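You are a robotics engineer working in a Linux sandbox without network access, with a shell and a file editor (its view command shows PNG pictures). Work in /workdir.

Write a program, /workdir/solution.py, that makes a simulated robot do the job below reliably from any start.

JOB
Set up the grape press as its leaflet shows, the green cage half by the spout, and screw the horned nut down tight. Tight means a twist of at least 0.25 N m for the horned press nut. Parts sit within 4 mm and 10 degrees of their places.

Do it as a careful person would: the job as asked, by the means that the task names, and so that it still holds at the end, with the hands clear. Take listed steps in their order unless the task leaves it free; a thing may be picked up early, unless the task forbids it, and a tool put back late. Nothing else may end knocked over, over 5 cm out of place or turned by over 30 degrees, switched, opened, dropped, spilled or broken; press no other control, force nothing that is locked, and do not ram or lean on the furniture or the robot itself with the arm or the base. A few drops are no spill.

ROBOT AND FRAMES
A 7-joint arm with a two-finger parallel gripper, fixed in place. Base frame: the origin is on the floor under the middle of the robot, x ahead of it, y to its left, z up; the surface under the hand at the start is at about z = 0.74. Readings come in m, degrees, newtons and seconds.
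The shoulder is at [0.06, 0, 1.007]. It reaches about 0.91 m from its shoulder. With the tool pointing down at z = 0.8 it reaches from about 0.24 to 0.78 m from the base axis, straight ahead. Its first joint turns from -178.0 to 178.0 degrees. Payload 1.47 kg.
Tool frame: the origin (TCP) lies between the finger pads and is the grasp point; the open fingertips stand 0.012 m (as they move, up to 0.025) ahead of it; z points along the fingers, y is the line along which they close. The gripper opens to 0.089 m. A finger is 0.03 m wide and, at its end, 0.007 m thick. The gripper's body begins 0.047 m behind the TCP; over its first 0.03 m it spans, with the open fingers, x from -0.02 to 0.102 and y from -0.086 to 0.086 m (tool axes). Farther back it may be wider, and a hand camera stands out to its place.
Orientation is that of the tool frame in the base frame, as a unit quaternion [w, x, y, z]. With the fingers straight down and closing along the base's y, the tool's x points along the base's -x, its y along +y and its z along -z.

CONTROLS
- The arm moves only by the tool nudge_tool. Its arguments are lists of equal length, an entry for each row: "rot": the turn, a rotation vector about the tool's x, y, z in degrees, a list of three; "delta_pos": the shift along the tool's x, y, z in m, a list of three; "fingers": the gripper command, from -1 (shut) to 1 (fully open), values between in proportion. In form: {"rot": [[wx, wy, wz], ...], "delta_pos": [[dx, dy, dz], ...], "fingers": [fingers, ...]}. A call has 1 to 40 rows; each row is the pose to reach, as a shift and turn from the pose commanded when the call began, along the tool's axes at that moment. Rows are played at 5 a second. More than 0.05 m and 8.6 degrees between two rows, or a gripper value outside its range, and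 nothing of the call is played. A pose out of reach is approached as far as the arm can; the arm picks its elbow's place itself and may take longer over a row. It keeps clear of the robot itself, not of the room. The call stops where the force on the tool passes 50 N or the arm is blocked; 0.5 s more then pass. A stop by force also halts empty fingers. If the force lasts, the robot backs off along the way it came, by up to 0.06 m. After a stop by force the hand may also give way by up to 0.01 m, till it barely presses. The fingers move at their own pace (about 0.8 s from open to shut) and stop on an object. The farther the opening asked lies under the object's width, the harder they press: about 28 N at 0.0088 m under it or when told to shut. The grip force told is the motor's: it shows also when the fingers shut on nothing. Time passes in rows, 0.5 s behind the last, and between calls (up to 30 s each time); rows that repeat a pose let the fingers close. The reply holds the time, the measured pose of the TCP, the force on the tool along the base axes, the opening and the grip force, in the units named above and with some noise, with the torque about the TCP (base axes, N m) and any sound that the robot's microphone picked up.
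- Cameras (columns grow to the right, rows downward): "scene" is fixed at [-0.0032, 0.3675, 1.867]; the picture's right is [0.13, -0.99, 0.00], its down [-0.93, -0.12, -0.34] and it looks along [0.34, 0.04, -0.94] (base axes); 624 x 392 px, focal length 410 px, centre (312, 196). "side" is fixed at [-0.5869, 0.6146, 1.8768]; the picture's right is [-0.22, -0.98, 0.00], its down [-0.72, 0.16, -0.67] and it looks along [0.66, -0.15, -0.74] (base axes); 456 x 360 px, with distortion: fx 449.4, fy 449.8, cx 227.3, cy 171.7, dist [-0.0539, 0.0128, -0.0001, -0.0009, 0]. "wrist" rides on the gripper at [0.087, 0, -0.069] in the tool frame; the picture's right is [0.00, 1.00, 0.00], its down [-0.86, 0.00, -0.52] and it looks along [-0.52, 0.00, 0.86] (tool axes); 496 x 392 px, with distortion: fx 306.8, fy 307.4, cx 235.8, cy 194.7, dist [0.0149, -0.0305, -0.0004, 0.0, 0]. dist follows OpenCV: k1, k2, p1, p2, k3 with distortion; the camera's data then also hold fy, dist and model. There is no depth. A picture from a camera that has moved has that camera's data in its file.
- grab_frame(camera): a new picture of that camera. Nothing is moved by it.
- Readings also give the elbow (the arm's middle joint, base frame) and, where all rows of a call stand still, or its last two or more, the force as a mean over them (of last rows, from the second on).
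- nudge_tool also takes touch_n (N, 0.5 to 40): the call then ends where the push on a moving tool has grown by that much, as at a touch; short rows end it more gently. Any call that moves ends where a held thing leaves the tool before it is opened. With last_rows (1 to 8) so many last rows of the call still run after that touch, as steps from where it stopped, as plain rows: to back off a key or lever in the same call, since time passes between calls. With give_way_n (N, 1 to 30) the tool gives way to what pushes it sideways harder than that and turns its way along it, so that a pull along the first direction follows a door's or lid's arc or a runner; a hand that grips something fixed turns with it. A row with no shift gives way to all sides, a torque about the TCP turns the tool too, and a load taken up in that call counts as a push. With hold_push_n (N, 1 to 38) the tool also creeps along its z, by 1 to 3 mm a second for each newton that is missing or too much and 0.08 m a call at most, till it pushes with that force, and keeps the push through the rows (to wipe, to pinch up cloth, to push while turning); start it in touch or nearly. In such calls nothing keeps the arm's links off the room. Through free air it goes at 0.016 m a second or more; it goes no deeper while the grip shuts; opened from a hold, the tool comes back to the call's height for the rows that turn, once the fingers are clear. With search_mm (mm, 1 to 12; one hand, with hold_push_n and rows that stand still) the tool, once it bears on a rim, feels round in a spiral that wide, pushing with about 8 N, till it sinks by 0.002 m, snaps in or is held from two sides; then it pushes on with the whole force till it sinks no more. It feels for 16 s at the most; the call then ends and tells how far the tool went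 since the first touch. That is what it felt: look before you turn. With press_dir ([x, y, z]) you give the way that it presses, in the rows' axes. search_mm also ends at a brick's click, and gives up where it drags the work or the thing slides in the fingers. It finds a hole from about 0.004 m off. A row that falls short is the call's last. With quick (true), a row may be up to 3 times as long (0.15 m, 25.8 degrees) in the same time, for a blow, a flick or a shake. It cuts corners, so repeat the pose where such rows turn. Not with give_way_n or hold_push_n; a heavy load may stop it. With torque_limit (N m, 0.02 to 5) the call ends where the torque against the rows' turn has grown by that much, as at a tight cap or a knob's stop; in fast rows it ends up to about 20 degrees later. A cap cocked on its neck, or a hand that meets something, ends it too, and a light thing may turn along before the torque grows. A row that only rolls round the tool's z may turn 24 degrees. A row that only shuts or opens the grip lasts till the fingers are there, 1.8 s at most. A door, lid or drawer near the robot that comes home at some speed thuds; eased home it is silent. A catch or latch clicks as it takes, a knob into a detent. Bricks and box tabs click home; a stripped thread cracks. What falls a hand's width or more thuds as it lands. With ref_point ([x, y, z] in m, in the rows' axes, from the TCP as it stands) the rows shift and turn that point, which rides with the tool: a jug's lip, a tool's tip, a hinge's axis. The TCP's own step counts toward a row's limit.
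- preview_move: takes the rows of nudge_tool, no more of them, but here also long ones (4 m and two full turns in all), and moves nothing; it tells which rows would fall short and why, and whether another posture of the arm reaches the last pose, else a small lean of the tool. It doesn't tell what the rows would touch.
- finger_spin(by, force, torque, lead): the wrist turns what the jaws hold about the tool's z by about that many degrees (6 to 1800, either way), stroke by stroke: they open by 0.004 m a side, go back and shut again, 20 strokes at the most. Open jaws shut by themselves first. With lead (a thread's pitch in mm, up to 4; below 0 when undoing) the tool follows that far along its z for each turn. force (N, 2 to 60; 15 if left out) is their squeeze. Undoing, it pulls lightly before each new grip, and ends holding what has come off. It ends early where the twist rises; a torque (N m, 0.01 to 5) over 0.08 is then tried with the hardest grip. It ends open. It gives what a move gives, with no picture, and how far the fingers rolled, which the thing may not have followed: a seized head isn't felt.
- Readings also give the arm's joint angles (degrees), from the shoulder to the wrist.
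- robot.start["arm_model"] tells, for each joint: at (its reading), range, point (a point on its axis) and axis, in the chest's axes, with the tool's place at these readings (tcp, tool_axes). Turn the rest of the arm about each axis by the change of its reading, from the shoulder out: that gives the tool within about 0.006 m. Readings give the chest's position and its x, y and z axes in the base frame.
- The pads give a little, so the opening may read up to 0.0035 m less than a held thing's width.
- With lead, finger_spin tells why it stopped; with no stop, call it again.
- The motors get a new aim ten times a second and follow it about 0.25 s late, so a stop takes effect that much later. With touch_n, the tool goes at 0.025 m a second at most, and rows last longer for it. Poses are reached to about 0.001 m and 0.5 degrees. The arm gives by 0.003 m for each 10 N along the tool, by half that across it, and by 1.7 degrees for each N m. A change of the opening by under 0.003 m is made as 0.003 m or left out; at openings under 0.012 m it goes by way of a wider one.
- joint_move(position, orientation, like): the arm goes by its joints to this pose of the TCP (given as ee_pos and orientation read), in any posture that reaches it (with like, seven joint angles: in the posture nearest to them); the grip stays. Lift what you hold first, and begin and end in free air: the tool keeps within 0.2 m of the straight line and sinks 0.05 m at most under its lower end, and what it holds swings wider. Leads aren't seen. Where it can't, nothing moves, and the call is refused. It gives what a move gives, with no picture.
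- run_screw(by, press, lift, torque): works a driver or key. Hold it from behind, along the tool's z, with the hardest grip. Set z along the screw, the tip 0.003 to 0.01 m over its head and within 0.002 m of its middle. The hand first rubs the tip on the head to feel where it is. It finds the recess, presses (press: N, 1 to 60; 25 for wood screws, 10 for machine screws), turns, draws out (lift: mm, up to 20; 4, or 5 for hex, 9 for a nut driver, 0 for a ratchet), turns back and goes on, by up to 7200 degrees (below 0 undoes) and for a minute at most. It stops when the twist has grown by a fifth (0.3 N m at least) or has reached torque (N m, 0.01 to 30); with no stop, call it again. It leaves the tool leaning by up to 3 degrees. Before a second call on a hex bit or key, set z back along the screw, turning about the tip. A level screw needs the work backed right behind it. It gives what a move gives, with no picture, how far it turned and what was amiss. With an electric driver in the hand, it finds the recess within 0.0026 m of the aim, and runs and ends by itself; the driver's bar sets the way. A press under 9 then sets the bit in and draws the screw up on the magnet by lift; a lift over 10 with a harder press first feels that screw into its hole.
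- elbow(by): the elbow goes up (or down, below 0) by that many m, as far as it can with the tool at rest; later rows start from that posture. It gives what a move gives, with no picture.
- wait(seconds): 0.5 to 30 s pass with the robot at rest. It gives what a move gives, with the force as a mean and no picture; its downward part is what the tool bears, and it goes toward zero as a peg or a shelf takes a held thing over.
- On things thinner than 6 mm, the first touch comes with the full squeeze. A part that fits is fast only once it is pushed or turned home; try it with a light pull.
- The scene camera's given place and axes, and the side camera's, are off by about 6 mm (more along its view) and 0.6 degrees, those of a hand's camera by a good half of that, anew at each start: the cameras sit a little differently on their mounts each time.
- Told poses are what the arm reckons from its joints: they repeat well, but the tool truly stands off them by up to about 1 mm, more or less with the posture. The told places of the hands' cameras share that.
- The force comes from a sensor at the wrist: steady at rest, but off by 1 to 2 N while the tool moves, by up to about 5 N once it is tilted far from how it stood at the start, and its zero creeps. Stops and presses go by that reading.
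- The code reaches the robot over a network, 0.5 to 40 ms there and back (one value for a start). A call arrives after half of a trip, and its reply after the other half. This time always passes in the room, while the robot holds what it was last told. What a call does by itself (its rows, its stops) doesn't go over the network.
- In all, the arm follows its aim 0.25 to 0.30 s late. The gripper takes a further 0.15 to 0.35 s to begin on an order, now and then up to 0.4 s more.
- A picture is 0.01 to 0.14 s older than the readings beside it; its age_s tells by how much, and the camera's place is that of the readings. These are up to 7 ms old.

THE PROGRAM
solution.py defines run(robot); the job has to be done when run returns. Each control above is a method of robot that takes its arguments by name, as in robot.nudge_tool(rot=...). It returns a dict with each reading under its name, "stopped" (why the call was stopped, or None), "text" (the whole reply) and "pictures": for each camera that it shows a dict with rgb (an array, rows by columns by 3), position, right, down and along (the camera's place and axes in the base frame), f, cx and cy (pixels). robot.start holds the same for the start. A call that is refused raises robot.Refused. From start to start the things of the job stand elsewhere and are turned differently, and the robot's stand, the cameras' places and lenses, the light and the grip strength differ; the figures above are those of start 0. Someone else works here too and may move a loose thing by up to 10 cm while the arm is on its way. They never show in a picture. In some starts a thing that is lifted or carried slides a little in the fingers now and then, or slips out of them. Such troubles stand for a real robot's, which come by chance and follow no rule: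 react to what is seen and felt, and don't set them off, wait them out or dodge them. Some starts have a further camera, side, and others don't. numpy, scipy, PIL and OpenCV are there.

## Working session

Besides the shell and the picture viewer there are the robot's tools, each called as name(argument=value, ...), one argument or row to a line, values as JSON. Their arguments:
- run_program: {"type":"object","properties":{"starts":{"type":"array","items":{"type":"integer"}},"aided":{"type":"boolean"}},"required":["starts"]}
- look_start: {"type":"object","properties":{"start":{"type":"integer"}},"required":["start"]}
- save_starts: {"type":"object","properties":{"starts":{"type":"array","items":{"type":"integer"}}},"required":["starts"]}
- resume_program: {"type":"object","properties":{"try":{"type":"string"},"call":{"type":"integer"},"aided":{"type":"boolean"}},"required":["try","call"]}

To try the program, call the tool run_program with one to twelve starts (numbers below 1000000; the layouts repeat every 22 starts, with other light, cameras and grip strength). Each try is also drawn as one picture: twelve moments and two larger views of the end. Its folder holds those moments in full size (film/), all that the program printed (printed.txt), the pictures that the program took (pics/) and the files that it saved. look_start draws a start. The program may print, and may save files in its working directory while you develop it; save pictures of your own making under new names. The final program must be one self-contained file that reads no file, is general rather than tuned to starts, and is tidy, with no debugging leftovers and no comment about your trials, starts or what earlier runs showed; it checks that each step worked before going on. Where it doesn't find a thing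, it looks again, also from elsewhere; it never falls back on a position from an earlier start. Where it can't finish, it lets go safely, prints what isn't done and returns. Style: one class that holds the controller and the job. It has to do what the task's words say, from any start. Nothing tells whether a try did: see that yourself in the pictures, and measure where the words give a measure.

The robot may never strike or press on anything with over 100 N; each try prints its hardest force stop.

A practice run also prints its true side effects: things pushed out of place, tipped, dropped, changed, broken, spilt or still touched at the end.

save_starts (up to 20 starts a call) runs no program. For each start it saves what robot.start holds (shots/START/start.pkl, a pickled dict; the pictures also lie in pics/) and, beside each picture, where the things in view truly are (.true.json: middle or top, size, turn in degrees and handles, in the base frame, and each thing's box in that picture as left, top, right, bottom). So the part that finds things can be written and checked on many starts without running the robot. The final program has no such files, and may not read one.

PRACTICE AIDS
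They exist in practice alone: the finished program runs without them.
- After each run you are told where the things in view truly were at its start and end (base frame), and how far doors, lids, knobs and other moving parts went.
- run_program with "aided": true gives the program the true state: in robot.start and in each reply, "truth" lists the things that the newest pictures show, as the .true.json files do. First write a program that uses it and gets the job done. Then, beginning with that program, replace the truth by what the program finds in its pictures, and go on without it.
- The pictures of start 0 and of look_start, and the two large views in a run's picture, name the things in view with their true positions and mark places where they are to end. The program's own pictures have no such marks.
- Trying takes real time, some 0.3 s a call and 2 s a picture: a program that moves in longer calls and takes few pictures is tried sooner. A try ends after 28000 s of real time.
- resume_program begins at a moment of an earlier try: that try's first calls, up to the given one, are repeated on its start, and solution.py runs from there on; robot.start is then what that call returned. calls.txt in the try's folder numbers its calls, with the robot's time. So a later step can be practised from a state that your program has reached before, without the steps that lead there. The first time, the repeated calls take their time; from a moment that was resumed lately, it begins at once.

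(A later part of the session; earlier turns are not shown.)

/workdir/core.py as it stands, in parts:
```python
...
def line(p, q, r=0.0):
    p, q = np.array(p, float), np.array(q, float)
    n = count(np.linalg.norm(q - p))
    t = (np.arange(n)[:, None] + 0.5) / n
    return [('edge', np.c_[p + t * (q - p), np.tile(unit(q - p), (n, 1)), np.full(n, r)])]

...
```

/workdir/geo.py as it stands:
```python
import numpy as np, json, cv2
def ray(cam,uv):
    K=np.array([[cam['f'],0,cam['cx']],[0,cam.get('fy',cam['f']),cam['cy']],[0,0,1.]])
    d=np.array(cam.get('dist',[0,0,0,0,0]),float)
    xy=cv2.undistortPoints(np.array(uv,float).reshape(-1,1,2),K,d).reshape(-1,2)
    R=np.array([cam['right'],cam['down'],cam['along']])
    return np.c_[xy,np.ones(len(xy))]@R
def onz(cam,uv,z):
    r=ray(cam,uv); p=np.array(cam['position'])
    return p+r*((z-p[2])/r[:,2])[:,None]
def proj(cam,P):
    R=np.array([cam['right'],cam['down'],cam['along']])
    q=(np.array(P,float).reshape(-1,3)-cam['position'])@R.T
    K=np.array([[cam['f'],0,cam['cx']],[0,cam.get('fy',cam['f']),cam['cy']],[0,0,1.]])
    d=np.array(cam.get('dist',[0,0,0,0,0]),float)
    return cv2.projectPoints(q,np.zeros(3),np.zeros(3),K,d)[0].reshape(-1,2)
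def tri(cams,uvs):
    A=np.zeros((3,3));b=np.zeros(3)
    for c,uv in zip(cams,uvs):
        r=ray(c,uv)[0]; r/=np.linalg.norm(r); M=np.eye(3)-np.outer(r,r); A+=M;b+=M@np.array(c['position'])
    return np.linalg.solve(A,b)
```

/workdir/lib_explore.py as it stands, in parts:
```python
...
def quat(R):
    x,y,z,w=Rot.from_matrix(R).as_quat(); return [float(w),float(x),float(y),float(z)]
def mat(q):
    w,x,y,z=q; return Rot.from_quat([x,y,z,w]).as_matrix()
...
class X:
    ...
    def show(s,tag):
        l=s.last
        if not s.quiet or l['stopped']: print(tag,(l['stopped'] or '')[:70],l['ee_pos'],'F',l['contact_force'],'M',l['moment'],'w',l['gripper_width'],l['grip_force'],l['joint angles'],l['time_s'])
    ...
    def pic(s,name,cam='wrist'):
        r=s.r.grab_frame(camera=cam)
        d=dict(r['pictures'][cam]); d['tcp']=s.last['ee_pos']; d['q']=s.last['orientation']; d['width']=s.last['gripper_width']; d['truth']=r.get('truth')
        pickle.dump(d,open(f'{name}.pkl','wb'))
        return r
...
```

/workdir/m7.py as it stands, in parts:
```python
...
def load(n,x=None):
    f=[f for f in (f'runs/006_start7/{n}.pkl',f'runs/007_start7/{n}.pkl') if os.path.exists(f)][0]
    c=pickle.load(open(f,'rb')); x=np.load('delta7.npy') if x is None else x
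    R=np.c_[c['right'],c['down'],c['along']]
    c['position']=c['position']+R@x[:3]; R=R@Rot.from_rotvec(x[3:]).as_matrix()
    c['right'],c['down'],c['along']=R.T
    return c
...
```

```bash
cd /workdir && cat > explore_hand.py <<'EOF'
def run(robot):
    c=robot.start['pictures']['scene']
    print(c['position'],c['along'],c['right'],c['down'])
    a=np.array(c['along']); eye=np.array(c['position'])
    mid=eye+a*0.36
    out=np.array([mid[0]-0.06,mid[1],0]); out-=a*(out@a); out/=np.linalg.norm(out)
    x=X(robot)
    for name,xdir in (('flat',a),('side',np.cross(out,a))):
        R=np.c_[xdir,np.cross(out,xdir),out]
        p=mid+out*0.06
        try:
            x.last=robot.joint_move(position=p.tolist(),orientation=quat(R))
        except robot.Refused as e:
            print('refused',e); continue
        x.show(name)
        for w in (0.089,0.034,0.014):
            x.last=robot.nudge_tool(rot=[[0,0,0]]*3,delta_pos=[[0,0,0]]*3,fingers=[min(1,w/0.0445-1)]*3)
            x.show(name); x.pic(f'{name}{int(w*1000)}','scene'); x.pic(f'w{name}{int(w*1000)}','wrist')
EOF
cat lib_explore.py explore_hand.py > solution.py
```

```text
(no output)
```

run_program(
  starts=[8],
)

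```text
start 8: the program ran to its end; ended at 16 s after 20 calls; force stops 0; side effects: none; picture: runs/008_start8/film.png
truly, at the start (base frame, m): black-banded cage half middle [0.298, 0.627, 0.781], turned -53.0 degrees; green-banded cage half middle [0.171, 0.565, 0.781], turned -51.0 degrees; half-moon board middle [0.519, 0.371, 0.756], turned -41.0 degrees; half-moon board middle [0.745, 0.225, 0.756], turned -79.0 degrees; press block middle [0.449, 0.29, 0.752], turned 39.0 degrees; press block middle [0.482, 0.238, 0.752], turned 48.0 degrees; press block middle [0.525, 0.217, 0.752], turned 46.0 degrees; press block middle [0.563, 0.185, 0.752], turned 40.0 degrees; press block middle [0.601, 0.131, 0.752], turned 40.0 degrees; press block middle [0.639, 0.043, 0.752], turned 26.0 degrees; spindle sleeve middle [0.357, 0.295, 0.77], turned -25.0 degrees; red pressure plate middle [0.101, 0.478, 0.75], turned -47.0 degrees; brass thrust ring middle [0.247, 0.429, 0.744], turned -80.0 degrees; cage pin middle [0.428, 0.144, 0.779], turned -45.0 degrees; cage pin middle [0.459, 0.114, 0.779], turned -45.0 degrees; brass spout strainer middle [0.495, 0.078, 0.775], turned 45.0 degrees
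truly, at the end (base frame, m): black-banded cage half middle [0.298, 0.627, 0.781], turned -53.0 degrees; green-banded cage half middle [0.171, 0.565, 0.781], turned -51.0 degrees; half-moon board middle [0.519, 0.371, 0.756], turned -41.0 degrees; half-moon board middle [0.745, 0.225, 0.756], turned -79.0 degrees; press block middle [0.449, 0.29, 0.752], turned 39.0 degrees; press block middle [0.482, 0.238, 0.752], turned 48.0 degrees; press block middle [0.525, 0.217, 0.752], turned 46.0 degrees; press block middle [0.563, 0.185, 0.752], turned 40.0 degrees; press block middle [0.601, 0.131, 0.752], turned 40.0 degrees; press block middle [0.639, 0.043, 0.752], turned 26.0 degrees; spindle sleeve middle [0.357, 0.295, 0.77], turned -25.0 degrees; red pressure plate middle [0.101, 0.478, 0.75], turned -47.0 degrees; brass thrust ring middle [0.247, 0.429, 0.744], turned -80.0 degrees; cage pin middle [0.428, 0.144, 0.779], turned -45.0 degrees; cage pin middle [0.459, 0.114, 0.779], turned -45.0 degrees; brass spout strainer middle [0.495, 0.078, 0.775], turned 45.0 degrees
[0.5141 0.4243 1.9042] [-0.1312 -0.123  -0.9837] [-0.6839  0.7296  0.    ] [ 0.7177  0.6728 -0.1798]
flat  [0.5096, 0.4204, 1.5395] F [-0.7, 0.0, 0.5] M [-0.09, 0.03, -0.02] w 0.0889 0.0 [-5.1, 10.5, 59.4, 57.8, -20.2, 37.5, -171.1] 1.9
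flat  [0.5101, 0.4204, 1.5393] F [-0.2, 0.0, 0.0] M [-0.06, 0.03, 0.02] w 0.0889 0.0 [-5.2, 10.4, 59.4, 58.0, -20.1, 37.3, -171.0] 3.1
flat  [0.5101, 0.4204, 1.5394] F [-0.3, 0.0, 0.0] M [-0.06, 0.03, 0.01] w 0.0339 0.0 [-5.2, 10.4, 59.4, 58.0, -20.1, 37.3, -171.0] 5.1
flat  [0.5101, 0.4204, 1.5394] F [-0.3, 0.0, 0.0] M [-0.05, 0.02, 0.01] w 0.014 0.0 [-5.2, 10.4, 59.4, 58.0, -20.1, 37.3, -171.0] 6.9
side  [0.5092, 0.4204, 1.5391] F [0.1, -0.4, 0.1] M [-0.06, 0.04, 0.08] w 0.014 0.2 [52.3, 5.7, -10.5, 59.6, 2.3, 35.0, -91.2] 9.3
side  [0.51, 0.4204, 1.5389] F [-0.3, -0.2, 0.1] M [-0.07, 0.03, 0.01] w 0.0889 0.0 [52.1, 5.8, -10.3, 59.2, 2.5, 35.3, -91.3] 11.4
side  [0.51, 0.4204, 1.5389] F [-0.4, -0.2, 0.1] M [-0.07, 0.03, 0.0] w 0.0339 0.1 [52.1, 5.8, -10.3, 59.2, 2.5, 35.3, -91.3] 13.8
side  [0.51, 0.4204, 1.5389] F [-0.3, -0.1, 0.1] M [-0.06, 0.03, 0.01] w 0.014 0.0 [52.1, 5.8, -10.3, 59.2, 2.5, 35.3, -91.3] 15.4
```

```bash
cd /workdir && cat > hand.py <<'EOF'
from geo import *
import pickle
from lib_explore import mat
ims=[]
for n,ax in (('flat89',1),('flat34',1),('flat14',1),('side34',0)):
    d=pickle.load(open(f'runs/008_start8/{n}.pkl','rb')); R=mat(d['q']); p=np.array(d['tcp'])
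    s=0.25e-3; u=(np.arange(960)-480+(120 if ax==0 else 0))*s; v=0.04-np.arange(1000)*s
    U,V=np.meshgrid(u,v)
    P=p+U.ravel()[:,None]*R[:,ax]+V.ravel()[:,None]*R[:,2]
    uv=proj(d,P).reshape(*U.shape,2).astype(np.float32)
    o=cv2.remap(d['rgb'],uv[...,0],uv[...,1],cv2.INTER_CUBIC)[...,::-1]
    o=(255*(o/255.)**0.6).astype(np.uint8).copy()
    for k in range(-120,160,20):
        x=int((k*1e-3-u[0])/s); cv2.line(o,(x,0),(x,1000),(0,255,255) if k else (0,0,255),1); cv2.putText(o,str(k),(x+2,12),0,0.45,(255,255,255),1)
    for k in range(-200,40,20):
        y=int((0.04-k*1e-3)/s); cv2.line(o,(0,y),(960,y),(0,255,255) if k else (0,0,255),1); cv2.putText(o,str(k),(2,y-2),0,0.45,(255,255,255),1)
    ims.append(o)
cv2.imwrite('v/a.png',np.vstack([np.hstack(ims[:2]),np.hstack(ims[2:])]))
EOF
python3 hand.py
```

```text
(no output)
```

View /workdir/v/a.png

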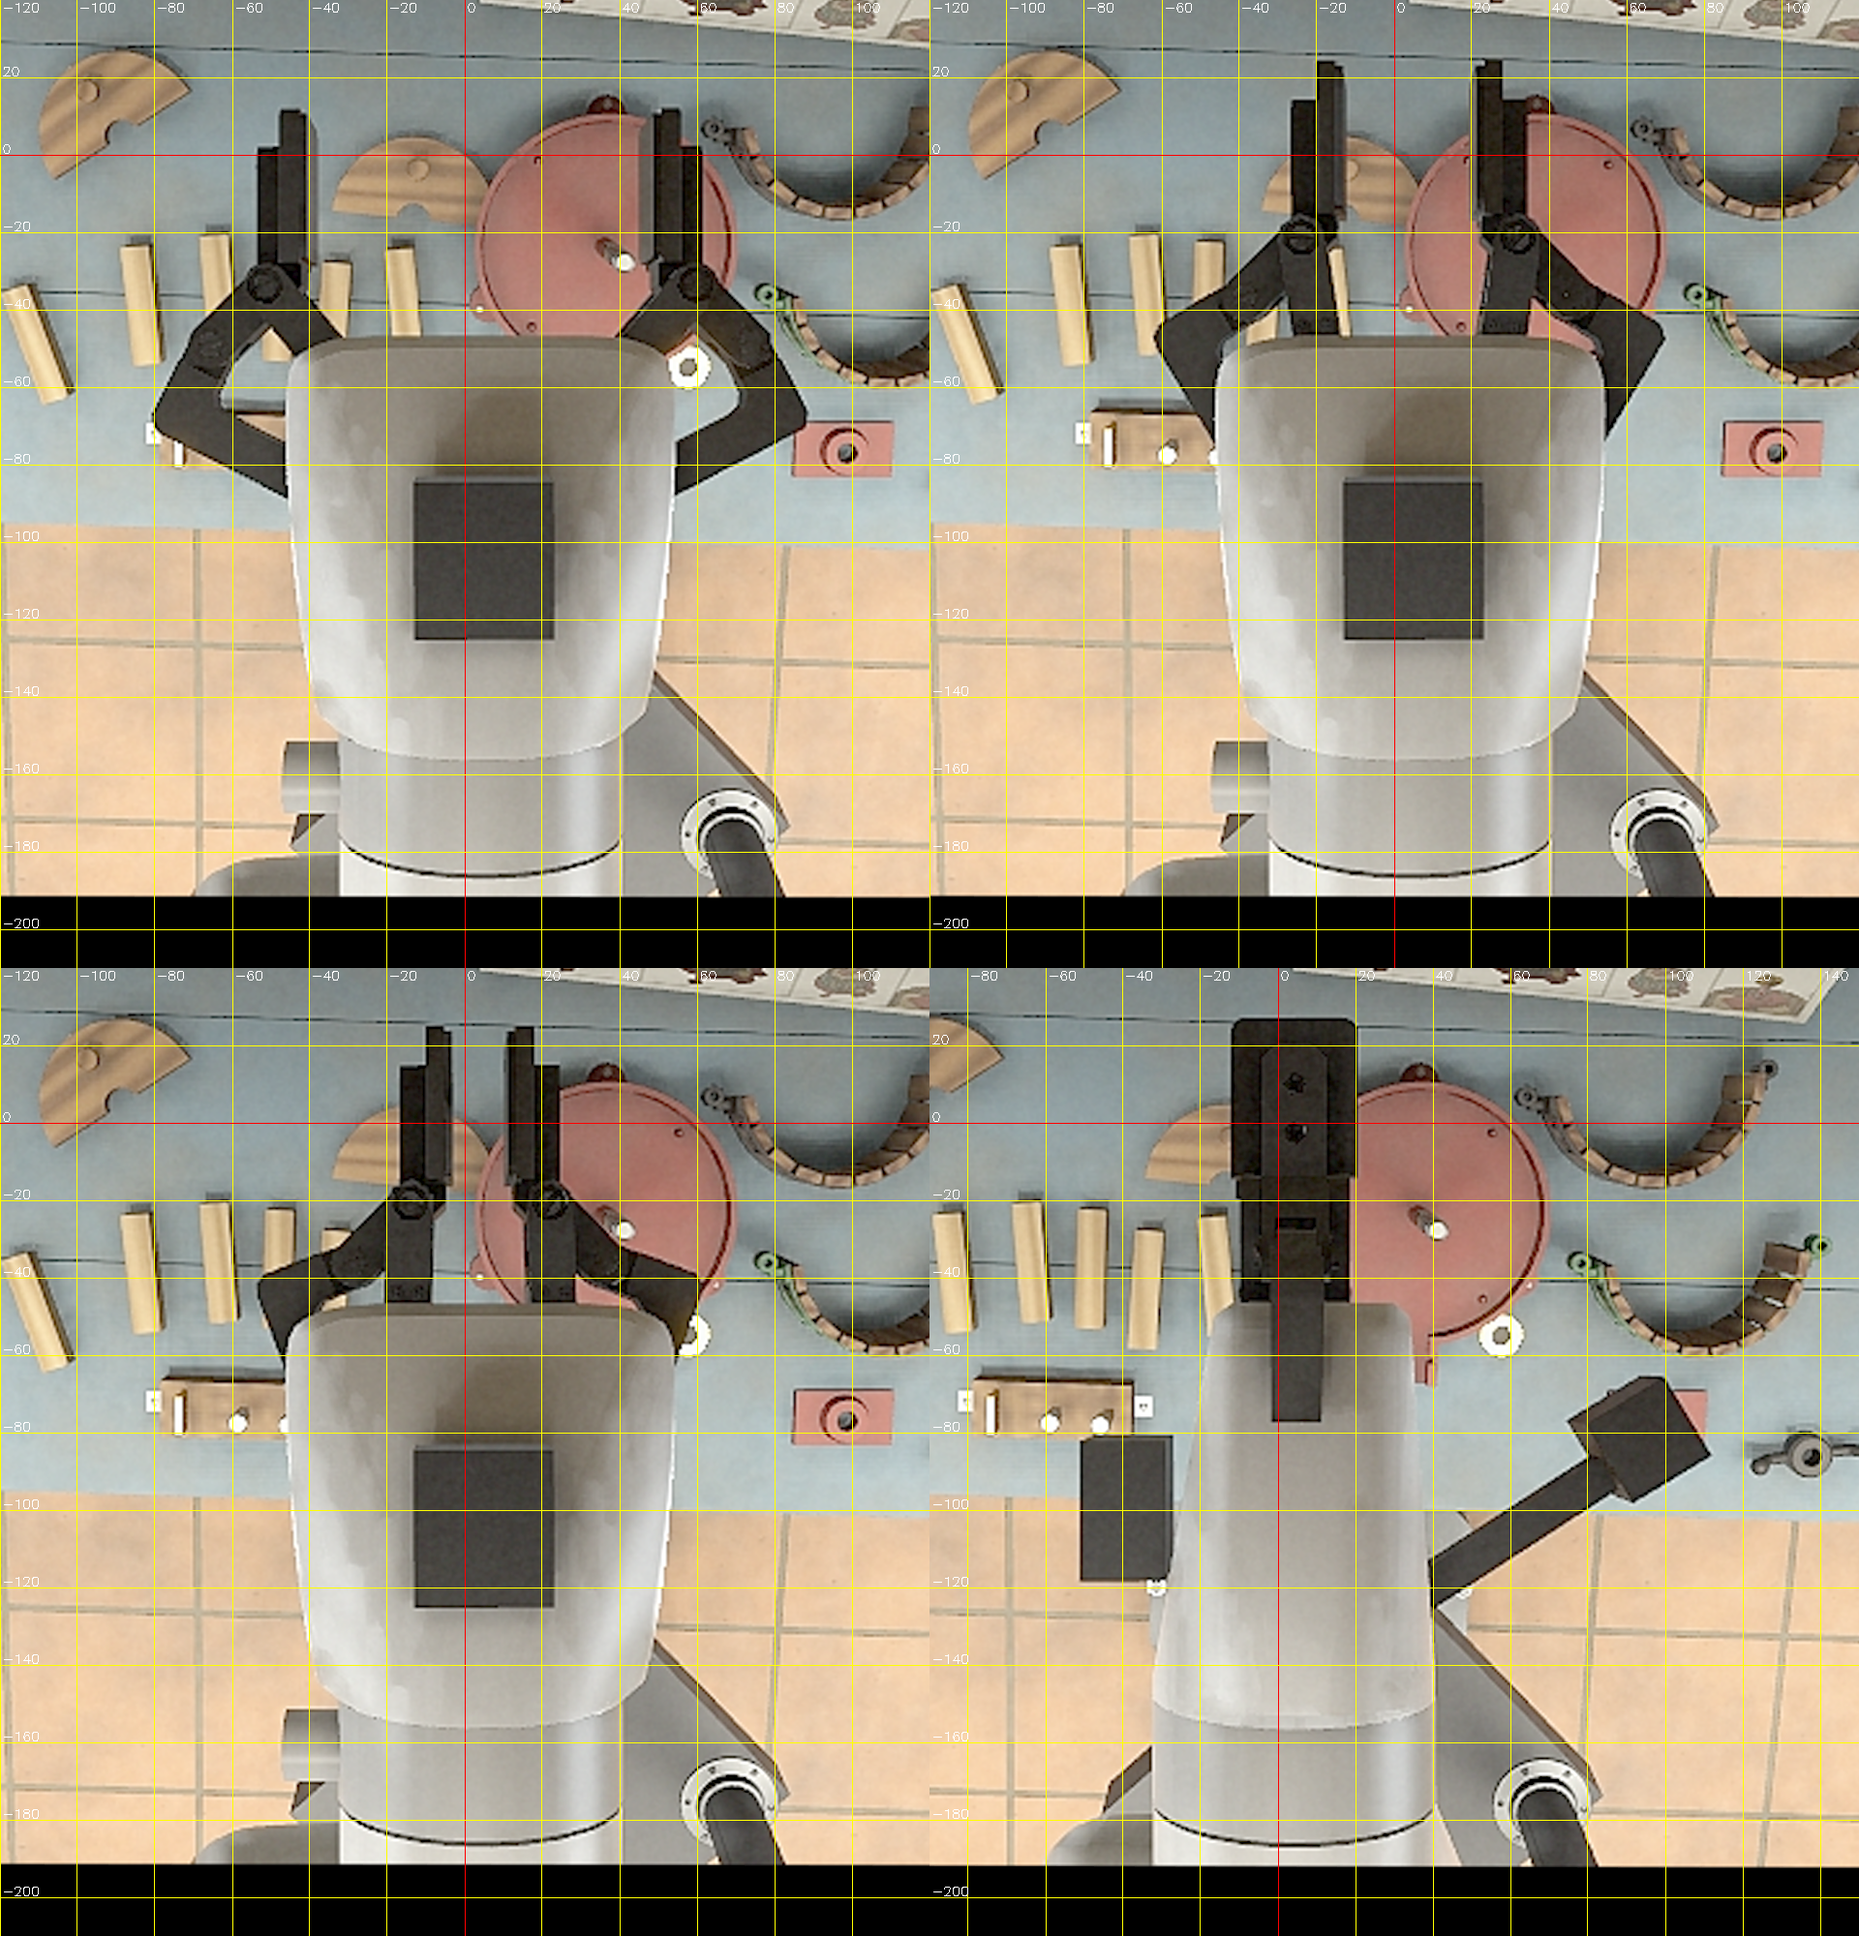

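```bash
mkdir -p /workdir/src && cd /workdir/src && cat > a_geometry.py <<'EOF'
"""Sets up the grape press as its leaflet shows and screws the horned nut down tight.

Every part is known by a small model of its edges. The wrist camera finds the parts, and the
models are fitted to its pictures before each grasp, in the hand and after each placing.
Models are written in mm, poses are 4 x 4 matrices in m, and angles are in degrees.
"""
from functools import lru_cache
from types import SimpleNamespace as Bag

import cv2
import numpy as np
from numpy.linalg import inv, norm
from scipy.spatial import ConvexHull
from scipy.spatial.transform import Rotation

MM = 0.001


# ---------------------------------------------------------------- poses

def frame(x=0.0, y=0.0, z=0.0, yaw=0.0, pitch=0.0, roll=0.0):
    """A pose from a place in mm and three angles."""
    pose = np.eye(4)
    pose[:3, :3] = Rotation.from_euler("ZYX", [yaw, pitch, roll], degrees=True).as_matrix()
    pose[:3, 3] = np.array([x, y, z]) * MM
    return pose


def twist(x):
    """A pose from a shift in mm and a rotation vector."""
    pose = np.eye(4)
    pose[:3, :3] = cv2.Rodrigues(np.radians(x[3:6]))[0]
    pose[:3, 3] = np.asarray(x[:3]) * MM
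    return pose


def untwist(pose):
    return np.r_[pose[:3, 3] / MM, Rotation.from_matrix(pose[:3, :3]).as_rotvec(degrees=True)]


def shifted(pose, by):
    """The pose moved along the base axes by so many mm."""
    return frame(*by) @ pose


def raised(pose, mm):
    return shifted(pose, (0, 0, mm))


def downward(x, y, z, yaw=0.0, lean=0.0):
    """A tool pose pointing down, its camera toward yaw, its wrist leaning to the camera's side."""
    return frame(x, y, z, yaw, lean, 180)


def apply(pose, points):
    return np.asarray(points) @ pose[:3, :3].T + pose[:3, 3]


def unit(v):
    return v / (norm(v, axis=-1, keepdims=True) + 1e-12)


def heading(v):
    return np.degrees(np.arctan2(v[1], v[0]))


def wrap(angle, period=360):
    return (angle + period / 2) % period - period / 2


def polar(r, angles, z=0.0, at=(0, 0)):
    a = np.radians(np.atleast_1d(angles))
    return np.c_[at[0] + r * np.cos(a), at[1] + r * np.sin(a), np.full(len(a), z)]


# ---------------------------------------------------------------- models
# A model is a list of pieces. An "edge" piece holds samples of [point, direction, radius]; a
# radius makes the sample the outline of a round body. A "solid" piece is a convex body.

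def line(p, q, r=0.0):
    p, q = np.array(p, float), np.array(q, float)
    n = max(1, round(norm(q - p) / 3))
    points = np.linspace(p, q, 2 * n + 1)[1::2]
    return [("edge", np.c_[points, np.tile(unit(q - p), (n, 1)), np.full(n, r)])]


def path(*points):
    return [piece for p, q in zip(points, points[1:]) for piece in line(p, q)]


def arc(r, z, at=(0, 0), span=(0, 360)):
    turn = span[1] - span[0]
    n = round(max(r * np.radians(turn) / 3, turn / 22))
    a = np.linspace(*span, 2 * n + 1)[1::2]
    return [("edge", np.c_[polar(r, a, z, at), polar(1, a + 90), np.zeros(n)])]


def rod(p, q, r):
    return line(p, q, r) + line(p, q, -r)


def solid(points):
    return [("solid", np.array(points, float))]


def ball(centre, r):
    axes = polar(1, np.arange(0, 360, 30))
    body = np.r_[axes, axes[:, [0, 2, 1]], axes[:, [2, 0, 1]]] * r + centre
    return [("edge", np.c_[np.tile(centre, (12, 1)), axes, np.full(12, r)])] + solid(body)


def column(r, z0, z1, at=(0, 0), span=(0, 360)):
    a = np.linspace(*span, 25)
    return solid(np.r_[polar(r, a, z0, at), polar(r, a, z1, at)])


def drum(r, z0, z1, at=(0, 0)):
    return arc(r, z0, at) + arc(r, z1, at) + rod((*at, z0), (*at, z1), r) + column(r, z0, z1, at)


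def corners(x, y, z, yaw=0.0):
    ring = [(x[0], y[0]), (x[1], y[0]), (x[1], y[1]), (x[0], y[1])]
    return apply(frame(yaw=yaw), [(*corner, height) for height in z for corner in ring])


def slab(x, y, z, yaw=0.0):
    return solid(corners(x, y, z, yaw))


def box(x, y, z, yaw=0.0):
    c = corners(x, y, z, yaw)
    posts = [piece for p, q in zip(c[:4], c[4:]) for piece in line(p, q)]
    return path(*c[:4], c[0]) + path(*c[4:], c[4]) + posts + solid(c)


def shape(pieces):
    """Turns pieces into edge samples and convex bodies, in m."""
    edges = np.vstack([a for kind, a in pieces if kind == "edge"] + [np.zeros((0, 7))])
    bodies = []
    for points in (a * MM for kind, a in pieces if kind == "solid"):
        planes = np.unique(ConvexHull(points).equations.round(6), axis=0)
        middle = (points.min(0) + points.max(0)) / 2
        bodies.append(Bag(points=points, planes=planes, middle=middle,
                          radius=norm(points - middle, axis=1).max()))
    return Bag(edges=edges * [MM, MM, MM, 1, 1, 1, MM], bodies=bodies,
               points=np.vstack([body.points for body in bodies]))


FLOOR, SPINDLE_TOP = 36.2, 182


def press_model():
    """The base: the origin is on the table under the spindle, x points to the spout."""
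    top = 51.3
    m = arc(106, top, span=(11.4, 348.6)) + arc(100.7, top, span=(7.7, 352.3))
    m += arc(98.8, FLOOR, span=(7.7, 352.3)) + column(105, 31.5, FLOOR)
    for a in range(18, 350, 12):
        m += slab((101, 105.7), (-11, 11), (31.5, top), a)
    for s in (1, -1):
        rim = [(104, 20.9), (140, 20.9), (140, 13.4), (120.6, 13.4), (120.6, 17.7), (115.5, 17.7),
               (115.5, 13.4), (100, 13.4)]
        m += path(*[(x, s * y, top) for x, y in rim])
        m += path((104, s * 13.4, FLOOR), (140, s * 13.4, FLOOR), (140, s * 13.4, top))
        m += path((104, s * 20.9, 32), (140, s * 20.9, 32), (140, s * 20.9, top))
        m += slab((100, 140), (s * 13.4, s * 20.9), (32, top))
    m += line((140, -13.4, FLOOR), (140, 13.4, FLOOR)) + line((140, -20.9, 32), (140, 20.9, 32))
    m += slab((100, 140), (-20.9, 20.9), (32, FLOOR))
    m += arc(5.4, SPINDLE_TOP) + rod((0, 0, FLOOR), (0, 0, SPINDLE_TOP - 3), 7.7)
    m += column(7.7, FLOOR, SPINDLE_TOP)
    for foot in polar(106, (60, 180, 300)):
        m += arc(16.8, 5, foot[:2]) + column(16.8, 0, 5, foot[:2])
    return m


def board_model():
    """The origin is the middle of the notch, x points to the knob."""
    m = column(68, 0, 14, span=(-89, 89))
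    for z in (0, 14):
        m += arc(68, z, span=(-89, 89)) + arc(14, z, span=(-86, 86))
        m += line((1, 14, z), (1, 68, z)) + line((1, -14, z), (1, -68, z))
    m += line((1, 68, 0), (1, 68, 14)) + line((1, -68, 0), (1, -68, 14))
    return m + drum(8.8, 26, 33, (42, 0)) + arc(6.5, 14, (42, 0)) + column(6.5, 14, 26, (42, 0))


def cage_model(lug):
    """The origin is on the cage's axis, x points to the middle of the wall."""
    m = []
    for k in range(10):
        m += box((72, 80), (-10, 10), (0, 82), (k - 4.5) * 18)
    for z in (12, 24, 60, 72):
        m += arc(82.4, z, span=(-80, 80))
    for y in (96, -96):
        m += drum(8, lug, lug + 20, (0, y)) + arc(3.7, lug + 20, (0, y))
    return m


def nut_model():
    m = drum(19, 3, 20.4) + arc(16, 23.4) + arc(8.35, 23.4) + column(16, 0, 23.4)
    for s in (1, -1):
        m += rod((s * 19, 0, 13.4), (s * 32, 0, 13.4), 5.4) + ball((s * 47, 0, 31.5), 7.7)
        m += rod((s * 38, 0, 16), (s * 42, 0, 22), 5.4) + slab((s * 19, s * 42), (-4, 4), (9, 18))
    return m


def pin_model():
    m = arc(6.5, 77) + rod((0, 0, 66), (0, 0, 75), 8) + column(8, 66, 76)
    m += arc(6.5, 46.6) + rod((0, 0, 46.6), (0, 0, 62), 6.5) + column(6.5, 46.6, 66)
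    return m + rod((0, 0, 3), (0, 0, 46.6), 3) + column(3, 0, 46.6)


SHAPES = {name: shape(model) for name, model in dict(
    press=press_model(),
    rack=box((-67, 67), (-24, 24), (0, 30)),
    strainer=box((-4, 4), (-17, 17), (27, 39)) + box((-1.9, 1.9), (-17, 17), (0, 27)),
    sleeve=drum(12, 0, 60) + arc(8.5, 60),
    board=board_model(),
    block=box((-49.85, 49.85), (-11.85, 11.85), (0, 24)),
    black=cage_model(23),
    green=cage_model(45),
    pin=pin_model(),
    plate=(box((-42, 42), (-24, 24), (0, 9)) + arc(21, 9) + arc(18, 20) + arc(8.9, 20)
           + column(18, 9, 20)),
    ring=drum(17.7, 0, 9) + arc(8.6, 9),
    nut=nut_model(),
).items()}


# ---------------------------------------------------------------- the hand

CAMERA = frame(86.6, 0, -69.8, pitch=-31.17) @ frame(yaw=90)
OPEN = 88.9


def fingertip(opening):
    """How far the fingertips stand ahead of the TCP at this opening, in mm."""
    return np.sqrt(55 ** 2 - (opening / 2 - 9) ** 2) - 29.9


@lru_cache(maxsize=None)
def hand_shape(opening):
    """The gripper and its camera in the tool frame, with points spread over their edges."""
    h, t = opening / 2, fingertip(opening)
    elbow = (52 + 0.76 * h, -37 - 0.7 * h)
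    m = []
    for s in (1, -1):
        for half, section in (
                (15.7, [(h, t), (h + 7, t), (h + 7, t - 42), (h, t - 42)]),
                (8.5, [(h + 7, t - 9), (h + 13, t - 9), (h + 13, t - 42), (h + 7, t - 42)]),
                (14.5, [(h, t - 42), (h + 14, t - 40), elbow, (45, -90), (12, -75)])):
            m += solid([(x, s * y, z) for x in (-half, half) for y, z in section])
    fingers = shape(m)
    m += solid(np.r_[corners((-20, 20), (-50, 50), [-47]), corners((-38, 38), (-46, 46), [-150])])
    m += slab((-57, -30), (-18, 18), (-119, -80)) + slab((70, 107), (-23, 23), (-99, -64))
    m += slab((30, 80), (-10, 10), (-125, -85)) + slab((-45, 45), (-45, 45), (-230, -150))
    points = []
    for body in shape(m).bodies:
        pairs = {(i, j) for face in ConvexHull(body.points).simplices for i in face for j in face}
        for p, q in (body.points[[i, j]] for i, j in pairs if i < j):
            spacing = 4 * MM if max(p[2], q[2]) > -10 * MM else 8 * MM
            points.append(np.linspace(p, q, int(norm(q - p) / spacing) + 2))
    return Bag(fingers=fingers, points=np.unique(np.vstack(points).round(4), axis=0))
EOF
cat > b_vision.py <<'EOF'


# ---------------------------------------------------------------- pictures

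def make_view(picture, tool=None, opening=None):
    """Prepares a picture; tool and opening are given for the wrist camera."""
    rgb = cv2.GaussianBlur(picture["rgb"].astype(np.float32), (0, 0), 0.7)
    mix = np.array([[0.3, 0.5, 0.2], [0.8, -0.8, 0], [0.35, 0.35, -0.7]], np.float32)
    told = np.eye(4)
    axes = np.c_[picture["right"], picture["down"], picture["along"]]
    told[:3, :3] = Rotation.from_matrix(axes).as_matrix()
    told[:3, 3] = picture["position"]
    return Bag(rgb=rgb, tone=rgb @ mix.T, told=told, pose=told, tool=tool, opening=opening,
               focal=np.array([picture["f"], picture.get("fy", picture["f"])]),
               centre=np.array([picture["cx"], picture["cy"]]),
               dist=picture.get("dist", np.zeros(5)))


def project(view, points):
    """Pixels of points that are given in the camera's frame."""
    x, y = np.clip(points[:, :2] / np.maximum(points[:, 2:], 0.01), -3, 3).T
    k1, k2, p1, p2, k3 = view.dist
    s = np.minimum(x * x + y * y, 1.5)
    gain = 1 + s * (k1 + s * (k2 + s * k3))
    return np.c_[x * gain + 2 * p1 * x * y + p2 * (s + 2 * x * x),
                 y * gain + 2 * p2 * x * y + p1 * (s + 2 * y * y)] * view.focal + view.centre


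def sample(image, pixels):
    pixels = pixels.astype(np.float32)
    return cv2.remap(image, pixels[..., 0], pixels[..., 1], cv2.INTER_LINEAR,
                     borderMode=cv2.BORDER_REPLICATE)


def outline(edges, pose):
    """Points and directions of a model's edges as a camera sees them; pose is in its frame."""
    points, along = apply(pose, edges[:, :3]), edges[:, 3:6] @ pose[:3, :3].T
    return points + edges[:, 6:] * unit(np.cross(along, points)), along


def hidden(points, model, pose, skin=0.4 * MM):
    """Which points lie behind the model; points and pose are in the camera's frame."""
    back = inv(pose)
    eye, points = back[:3, 3], apply(back, points)
    rays, out = unit(points - eye), np.zeros(len(points), bool)
    for body in model.bodies:
        to_body = body.middle - eye
        i = np.flatnonzero(~out & (to_body @ to_body - (rays @ to_body) ** 2 < body.radius ** 2))
        if len(i):
            near = points[i] @ body.planes[:, :3].T + body.planes[:, 3] + skin
            far = body.planes[:, :3] @ eye + body.planes[:, 3] + skin
            t = near / (near - far + 1e-12)
            enter = np.where(near > 0, np.where(far > 0, 2.0, t), 0.0).max(1)
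            leave = np.where((near <= 0) & (far > 0), t, 1.0).min(1)
            out[i] = enter < leave
    return out


def in_sight(view, points, covers=()):
    """Which points (camera frame) show in the picture, past the fingers and (model, pose) covers."""
    pixels, size = project(view, points), np.array(view.rgb.shape[1::-1])
    ok = (points[:, 2] > 0.03) & (pixels > 4).all(1) & (pixels < size - 5).all(1)
    if view.tool is not None:
        fingers = hand_shape(round(view.opening)).fingers
        ok[ok] = ~hidden(points[ok], fingers, inv(view.pose) @ view.tool, -1.2 * MM)
    for model, pose in covers:
        ok[ok] = ~hidden(points[ok], model, pose)
    return ok


def visible_edges(view, model, pose, covers):
    points, along = outline(model.edges, pose)
    broadside = norm(np.cross(along, unit(points)), axis=1) > 0.15
    return model.edges[broadside & in_sight(view, points, [(model, pose), *covers])]


def search_edges(view, edges, pose, reach):
    """Looks across each model edge, up to reach pixels, for the nearest clear edge of the picture."""
    points, along = outline(edges, pose)
    pixels = project(view, points)
    along = unit(project(view, points + along * 1e-4) - pixels)
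    normal = along[:, ::-1] * [1, -1]
    steps = np.arange(-reach - 1.0, reach + 1.1, 0.5)
    across = pixels[:, None] + steps[None, :, None] * normal[:, None]
    tone = sum(sample(view.tone, across + k * along[:, None]) for k in (-1.2, 0, 1.2)) / 3
    slope = norm(tone[:, 2:] - tone[:, :-2], axis=2)
    left, mid, right, steps = slope[:, :-2], slope[:, 1:-1], slope[:, 2:], steps[2:-2]
    clarity = np.where((mid >= left) & (mid > right), mid ** 2 / (mid ** 2 + 25), 0)
    best = (clarity * mid ** 0.25 * np.exp(-1.5 * (steps / reach) ** 2)).argmax(1)
    pick = np.arange(len(pixels)), best
    peak = np.clip((right - left)[pick] / ((2 * mid - left - right)[pick] + 1e-6), -1, 1)
    return pixels, normal, steps[best] + 0.25 * peak, clarity[pick]


def fit_edges(sights, poses, spread, reaches=(6, 4, 3, 2, 2)):
    """Finds the parameters x for which the models' edges lie on the edges of the pictures.

    sights lists (view, model, covers), poses(x) gives each model's pose in its camera, and
    spread tells how far from zero each parameter is expected. The result holds x and, for each
    sight, the number of edge samples in view and the share of them that the picture supports.
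    """
    spread = np.maximum(np.asarray(spread, float), 1e-6)
    x = np.zeros(len(spread))
    support = np.zeros(len(sights))
    for reach in reaches:
        now = poses(x)
        edges = [visible_edges(view, model, pose, covers)
                 for (view, model, covers), pose in zip(sights, now)]
        count = np.array([len(e) for e in edges])
        used = np.flatnonzero(count)
        if count.sum() < 8:
            return Bag(x=x, count=count, support=support * 0, mean=0.0)
        found = [search_edges(sights[i][0], edges[i], now[i], reach) for i in used]
        pixels, normal, offset, clarity = (np.concatenate(a) for a in zip(*found))

        def across(moved):
            parts = [project(sights[i][0], outline(edges[i], moved[i])[0]) for i in used]
            return ((np.vstack(parts) - pixels) * normal).sum(1)

        slopes = np.array([across(poses(x + d / 100)) * 100 if d.max() > 1e-5 else offset * 0
                           for d in np.diag(spread)]).T
        step = np.zeros(len(x))
        for scale in reach * np.array([1.0, 0.5, 0.3, 0.2, 0.2]):
            weight = clarity / (1 + ((offset - slopes @ step) / scale) ** 2) ** 2
            step = np.linalg.solve((slopes.T * weight) @ slopes + np.eye(len(x)),
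                                   slopes.T @ (weight * offset) - x / spread)
        x = x + step * spread
    agree = clarity * (abs(offset - slopes @ step) < 0.9)
    support[used] = [a.mean() for a in np.split(agree, np.cumsum(count[used])[:-1])]
    return Bag(x=x, count=count, support=support, mean=float(agree.mean()))
EOF
cat > t_survey.py <<'EOF'


import pickle
def arm_pose(arm, angles):
    pose, screws = np.eye(4), []
    for point, axis, turn in zip(arm.points, arm.axes, angles - arm.at):
        screws.append((apply(pose, point), pose[:3, :3] @ axis))
        joint = twist(np.r_[0, 0, 0, axis * turn])
        joint[:3, 3] = point - joint[:3, :3] @ point
        pose = pose @ joint
    return pose @ arm.tool, screws

def posture(arm, pose):
    bearing = heading(pose[:3, 3] - arm.points[0])
    angles = np.array([bearing, 10, 0, 80, 0, 90, wrap(bearing - heading(pose[:3, 0]))])
    free = [0, 1, 3, 4, 5, 6]
    for _ in range(25):
        now, screws = arm_pose(arm, angles)
        error = np.r_[pose[:3, 3] - now[:3, 3], Rotation.from_matrix(pose[:3, :3] @ now[:3, :3].T).as_rotvec()]
        if norm(error) < 1e-4:
            angles[6] = wrap(angles[6])
            return angles if ((angles > arm.limits[:, 0] + 5) & (angles < arm.limits[:, 1] - 5)).all() and angles[3]>24 else None
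        slopes = np.array([np.r_[np.cross(a, now[:3, 3] - p), a] for p, a in screws])[free].T
        step = np.degrees(np.linalg.solve(slopes.T @ slopes + 1e-6 * np.eye(6), slopes.T @ error))
        angles[free] += step * min(1, 25 / abs(step).max())
    return None

def make_arm(start):
    m = start["arm_model"]; chest = np.array(start["chest position"])
    tool = np.eye(4); tool[:3, :3] = Rotation.from_matrix(np.array(m["tool_axes"]).T).as_matrix(); tool[:3, 3] = chest + m["tcp"]
    return Bag(at=np.array(m["at"]), limits=np.array(m["range"]), points=chest + m["point"], axes=unit(np.array(m["axis"])), tool=tool)

def quat(pose):
    x, y, z, w = Rotation.from_matrix(pose[:3, :3]).as_quat(); return [float(w), float(x), float(y), float(z)]

def look_pose(target, dist, yaw, lean):
    t = downward(0, 0, 0, yaw, lean) @ CAMERA
    return shifted(downward(0, 0, 0, yaw, lean), (np.array(target) - t[:3, 2] * dist - t[:3, 3]) / MM)

def rough_press(views, z=0.785):
    best = (0, None, None)
    for v in views:
        s = 0.004
        X, Y = np.meshgrid(np.arange(-0.4, 1.0, s), np.arange(-0.9, 0.9, s), indexing='ij')
        q = apply(inv(v.pose), np.c_[X.ravel(), Y.ravel(), np.full(X.size, z)])
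        ok = in_sight(v, q).reshape(X.shape)
        c = sample(v.rgb, project(v, q).reshape(*X.shape, 2))
        red = (c[..., 0] - 2 * c[..., 1] + c[..., 2]) / (c.sum(2) + 15)
        red = np.clip((red - np.median(red[ok]) - 0.07) / 0.06, 0, 1) * ok
        g = np.arange(-40, 41) * 4.0; U, V = np.meshgrid(g, g, indexing='ij'); R = np.hypot(U, V)
        for yaw in range(0, 360, 10):
            a, b = U * np.cos(np.radians(yaw)) + V * np.sin(np.radians(yaw)), -U * np.sin(np.radians(yaw)) + V * np.cos(np.radians(yaw))
            inside = (R < 106) | ((a > 0) & (a < 140) & (abs(b) < 21))
            k = inside / inside.sum() - (~inside & (R < 145)) / (~inside & (R < 145)).sum()
            sc = cv2.filter2D(red.astype(np.float32), -1, k.astype(np.float32), borderType=cv2.BORDER_CONSTANT)
            i = np.unravel_index(sc.argmax(), sc.shape)
            if sc[i] > best[0]: best = (sc[i], (X[i], Y[i]), yaw)
    return best

def run(robot):
    arm = make_arm(robot.start)
    state = Bag(last=robot.start, n=0)
    def hop(pose):
        q = posture(arm, pose)
        if q is None:
            print('unreachable', pose[:3, 3]); return False
        state.last = robot.joint_move(position=pose[:3, 3].tolist(), orientation=quat(pose), like=q.tolist())
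        print(np.round(q, 1), state.last['joint angles'], state.last['stopped'], state.last['time_s'], np.round((state.last['ee_pos'] - pose[:3, 3]) / MM, 1))
        return True
    def pic(name):
        state.last = robot.wait(seconds=0.5)
        r = robot.grab_frame(camera='wrist')
        d = dict(r['pictures']['wrist']); d['tcp'] = state.last['ee_pos']; d['q'] = state.last['orientation']; d['width'] = state.last['gripper_width']; d['truth'] = r.get('truth')
        pickle.dump(d, open(f'{name}.pkl', 'wb'))
        tool = np.eye(4); w, x, y, z = d['q']; tool[:3, :3] = Rotation.from_quat([x, y, z, w]).as_matrix(); tool[:3, 3] = d['tcp']
        return make_view(d, tool, d['width'] / MM)
    sc, xy, yaw = rough_press([make_view(p) for p in robot.start['pictures'].values()])
    print('hint', sc, xy, yaw)
    b = heading(np.array(xy) - [0.06, 0])
    hop(look_pose((*xy, 0.74), 0.45, b, -31))
    sc, xy, yaw = rough_press([pic('over')])
    print('press', sc, xy, yaw)
    P = frame(xy[0] / MM, xy[1] / MM, 740, yaw)
    pickle.dump(P, open('P.pk', 'wb'))
    for k, (turn, lean, dist) in enumerate([(-140, 0, 0.33), (-60, -35, 0.3), (20, 5, 0.33), (80, -31, 0.3), (150, -10, 0.3)]):
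        if hop(look_pose((*xy, 0.79), dist, b + turn, lean)): pic(f'cal{k}')
    for k, (x, y) in enumerate([(0.12, -0.32), (-0.04, -0.3), (0.0, -0.12), (0.13, -0.08), (0.13, 0.12), (0.0, 0.17), (-0.04, 0.33), (0.12, 0.33)]):
        t = apply(P, (x, y, 0))
        if hop(look_pose(t, 0.36, yaw + 180, -31)): pic(f'sur{k}')
EOF
cd .. && cat src/a_geometry.py src/b_vision.py src/t_survey.py > solution.py && python3 -c "
from solution import *
import time
print(CAMERA.round(4)); print(downward(0,0,0,0,20).round(2))
print({k:len(v.edges) for k,v in SHAPES.items()}, len(hand_shape(30).points))
for s in range(22):
    d=pickle.load(open(f'shots/{s}/start.pkl','rb'))
    t=time.time(); print(s,[ (k,)+tuple(np.round(np.hstack(rough_press([make_view(p)])[0:3]).astype(float),2).tolist()) for k,p in d['pictures'].items() if k!='wrist'],round(time.time()-t,1))
arm=make_arm(d)
for r in (300,500,700,740,760,780,800):
    t=time.time(); print(r,posture(arm,downward(r,0,770,0,0)),time.time()-t)
"
```

```text
[[ 0.     -0.8556 -0.5176  0.0866]
 [ 1.      0.      0.      0.    ]
 [ 0.     -0.5176  0.8556 -0.0698]
 [ 0.      0.      0.      1.    ]]
[[ 0.94  0.   -0.34  0.  ]
 [ 0.   -1.   -0.    0.  ]
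 [-0.34  0.   -0.94  0.  ]
 [ 0.    0.    0.    1.  ]]
{'press': 976, 'rack': 284, 'strainer': 156, 'sleeve': 108, 'board': 306, 'block': 196, 'black': 1916, 'green': 1916, 'pin': 78, 'plate': 289, 'ring': 98, 'nut': 191} 1433
0 [('scene', 0.88, 0.38, 0.46, 220.0), ('side', 0.83, 0.39, 0.45, 220.0)] 0.8
1 [('scene', 0.74, 0.38, 0.45, 290.0), ('side', 0.84, 0.38, 0.44, 220.0)] 0.6
2 [('scene', 0.15, -0.36, 0.8, 0.0), ('side', 0.79, 0.37, 0.44, 230.0)] 0.8
3 [('scene', 0.94, 0.38, 0.44, 220.0), ('side', 0.85, 0.38, 0.44, 220.0)] 0.7
4 [('scene', 0.75, 0.38, 0.43, 220.0), ('side', 0.82, 0.38, 0.44, 230.0)] 1.0
5 [('scene', 0.93, 0.31, 0.52, 230.0), ('side', 0.79, 0.31, 0.52, 220.0)] 1.2
6 [('scene', 0.89, 0.37, 0.46, 230.0), ('side', 0.78, 0.39, 0.44, 220.0)] 1.0
7 [('scene', 0.92, 0.53, 0.02, 180.0), ('side', 0.78, 0.53, 0.01, 180.0)] 1.1
8 [('scene', 0.93, 0.37, 0.44, 220.0), ('side', 0.73, 0.37, 0.44, 230.0)] 1.3
9 [('scene', 0.45, 0.36, 0.44, 280.0), ('side', 0.77, 0.39, 0.44, 220.0)] 0.8
10 [('scene', 0.88, 0.37, 0.44, 280.0), ('side', 0.77, 0.38, 0.46, 230.0)] 0.7
11 [('scene', 0.92, 0.38, 0.44, 220.0), ('side', 0.86, 0.38, 0.44, 220.0)] 0.7
12 [('scene', 0.88, 0.38, 0.46, 220.0), ('side', 0.71, 0.38, 0.44, 230.0)] 0.6
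13 [('scene', 0.11, 0.68, 0.79, 310.0), ('side', 0.82, 0.38, 0.45, 220.0)] 0.7
14 [('scene', 0.9, 0.38, 0.44, 220.0), ('side', 0.83, 0.38, 0.44, 220.0)] 0.7
15 [('scene', 0.92, 0.38, 0.45, 220.0), ('side', 0.86, 0.37, 0.45, 220.0)] 0.6
16 [('scene', 0.88, 0.38, 0.44, 280.0), ('side', 0.83, 0.37, 0.46, 230.0)] 0.6
17 [('scene', 0.9, 0.37, 0.44, 230.0), ('side', 0.72, 0.37, 0.46, 230.0)] 0.6
18 [('scene', 0.9, 0.37, 0.46, 230.0), ('side', 0.75, 0.38, 0.45, 230.0)] 0.8
19 [('scene', 0.91, 0.37, 0.44, 230.0), ('side', 0.79, 0.36, 0.45, 230.0)] 0.7
20 [('scene', 0.9, 0.38, 0.45, 220.0), ('side', 0.81, 0.37, 0.45, 230.0)] 0.6
21 [('scene', 0.89, 0.37, 0.45, 220.0), ('side', 0.83, 0.37, 0.45, 220.0)] 0.6
300 [ 6.34119441e-03 -1.80879249e+01  0.00000000e+00  1.75078725e+02
  4.09303747e-04  2.30093160e+01  1.49833436e-02] 0.004153728485107422
500 [ 6.65939877e-04  1.51490193e+01  0.00000000e+00  1.35175677e+02
 -2.58624861e-03  2.96754197e+01  1.29808873e-02] 0.002839326858520508
700 [-6.82589662e-04  4.64453210e+01  0.00000000e+00  8.23047842e+01
 -3.10685863e-03  5.12500085e+01  1.09577208e-02] 0.002940654754638672
740 [-6.24591901e-04  5.56103702e+01  0.00000000e+00  6.57827842e+01
 -3.20520500e-03  5.86069621e+01  1.03523370e-02] 0.002674579620361328
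760 [-4.97161159e-04  6.17155260e+01  0.00000000e+00  5.46545386e+01
 -3.27723233e-03  6.36300505e+01  9.94151472e-03] 0.002506732940673828
780 [-1.53955890e-04  7.15776584e+01  0.00000000e+00  3.65425920e+01
 -3.41108333e-03  7.18798631e+01  9.26481663e-03] 0.002918243408203125
800 None 0.010353326797485352
```

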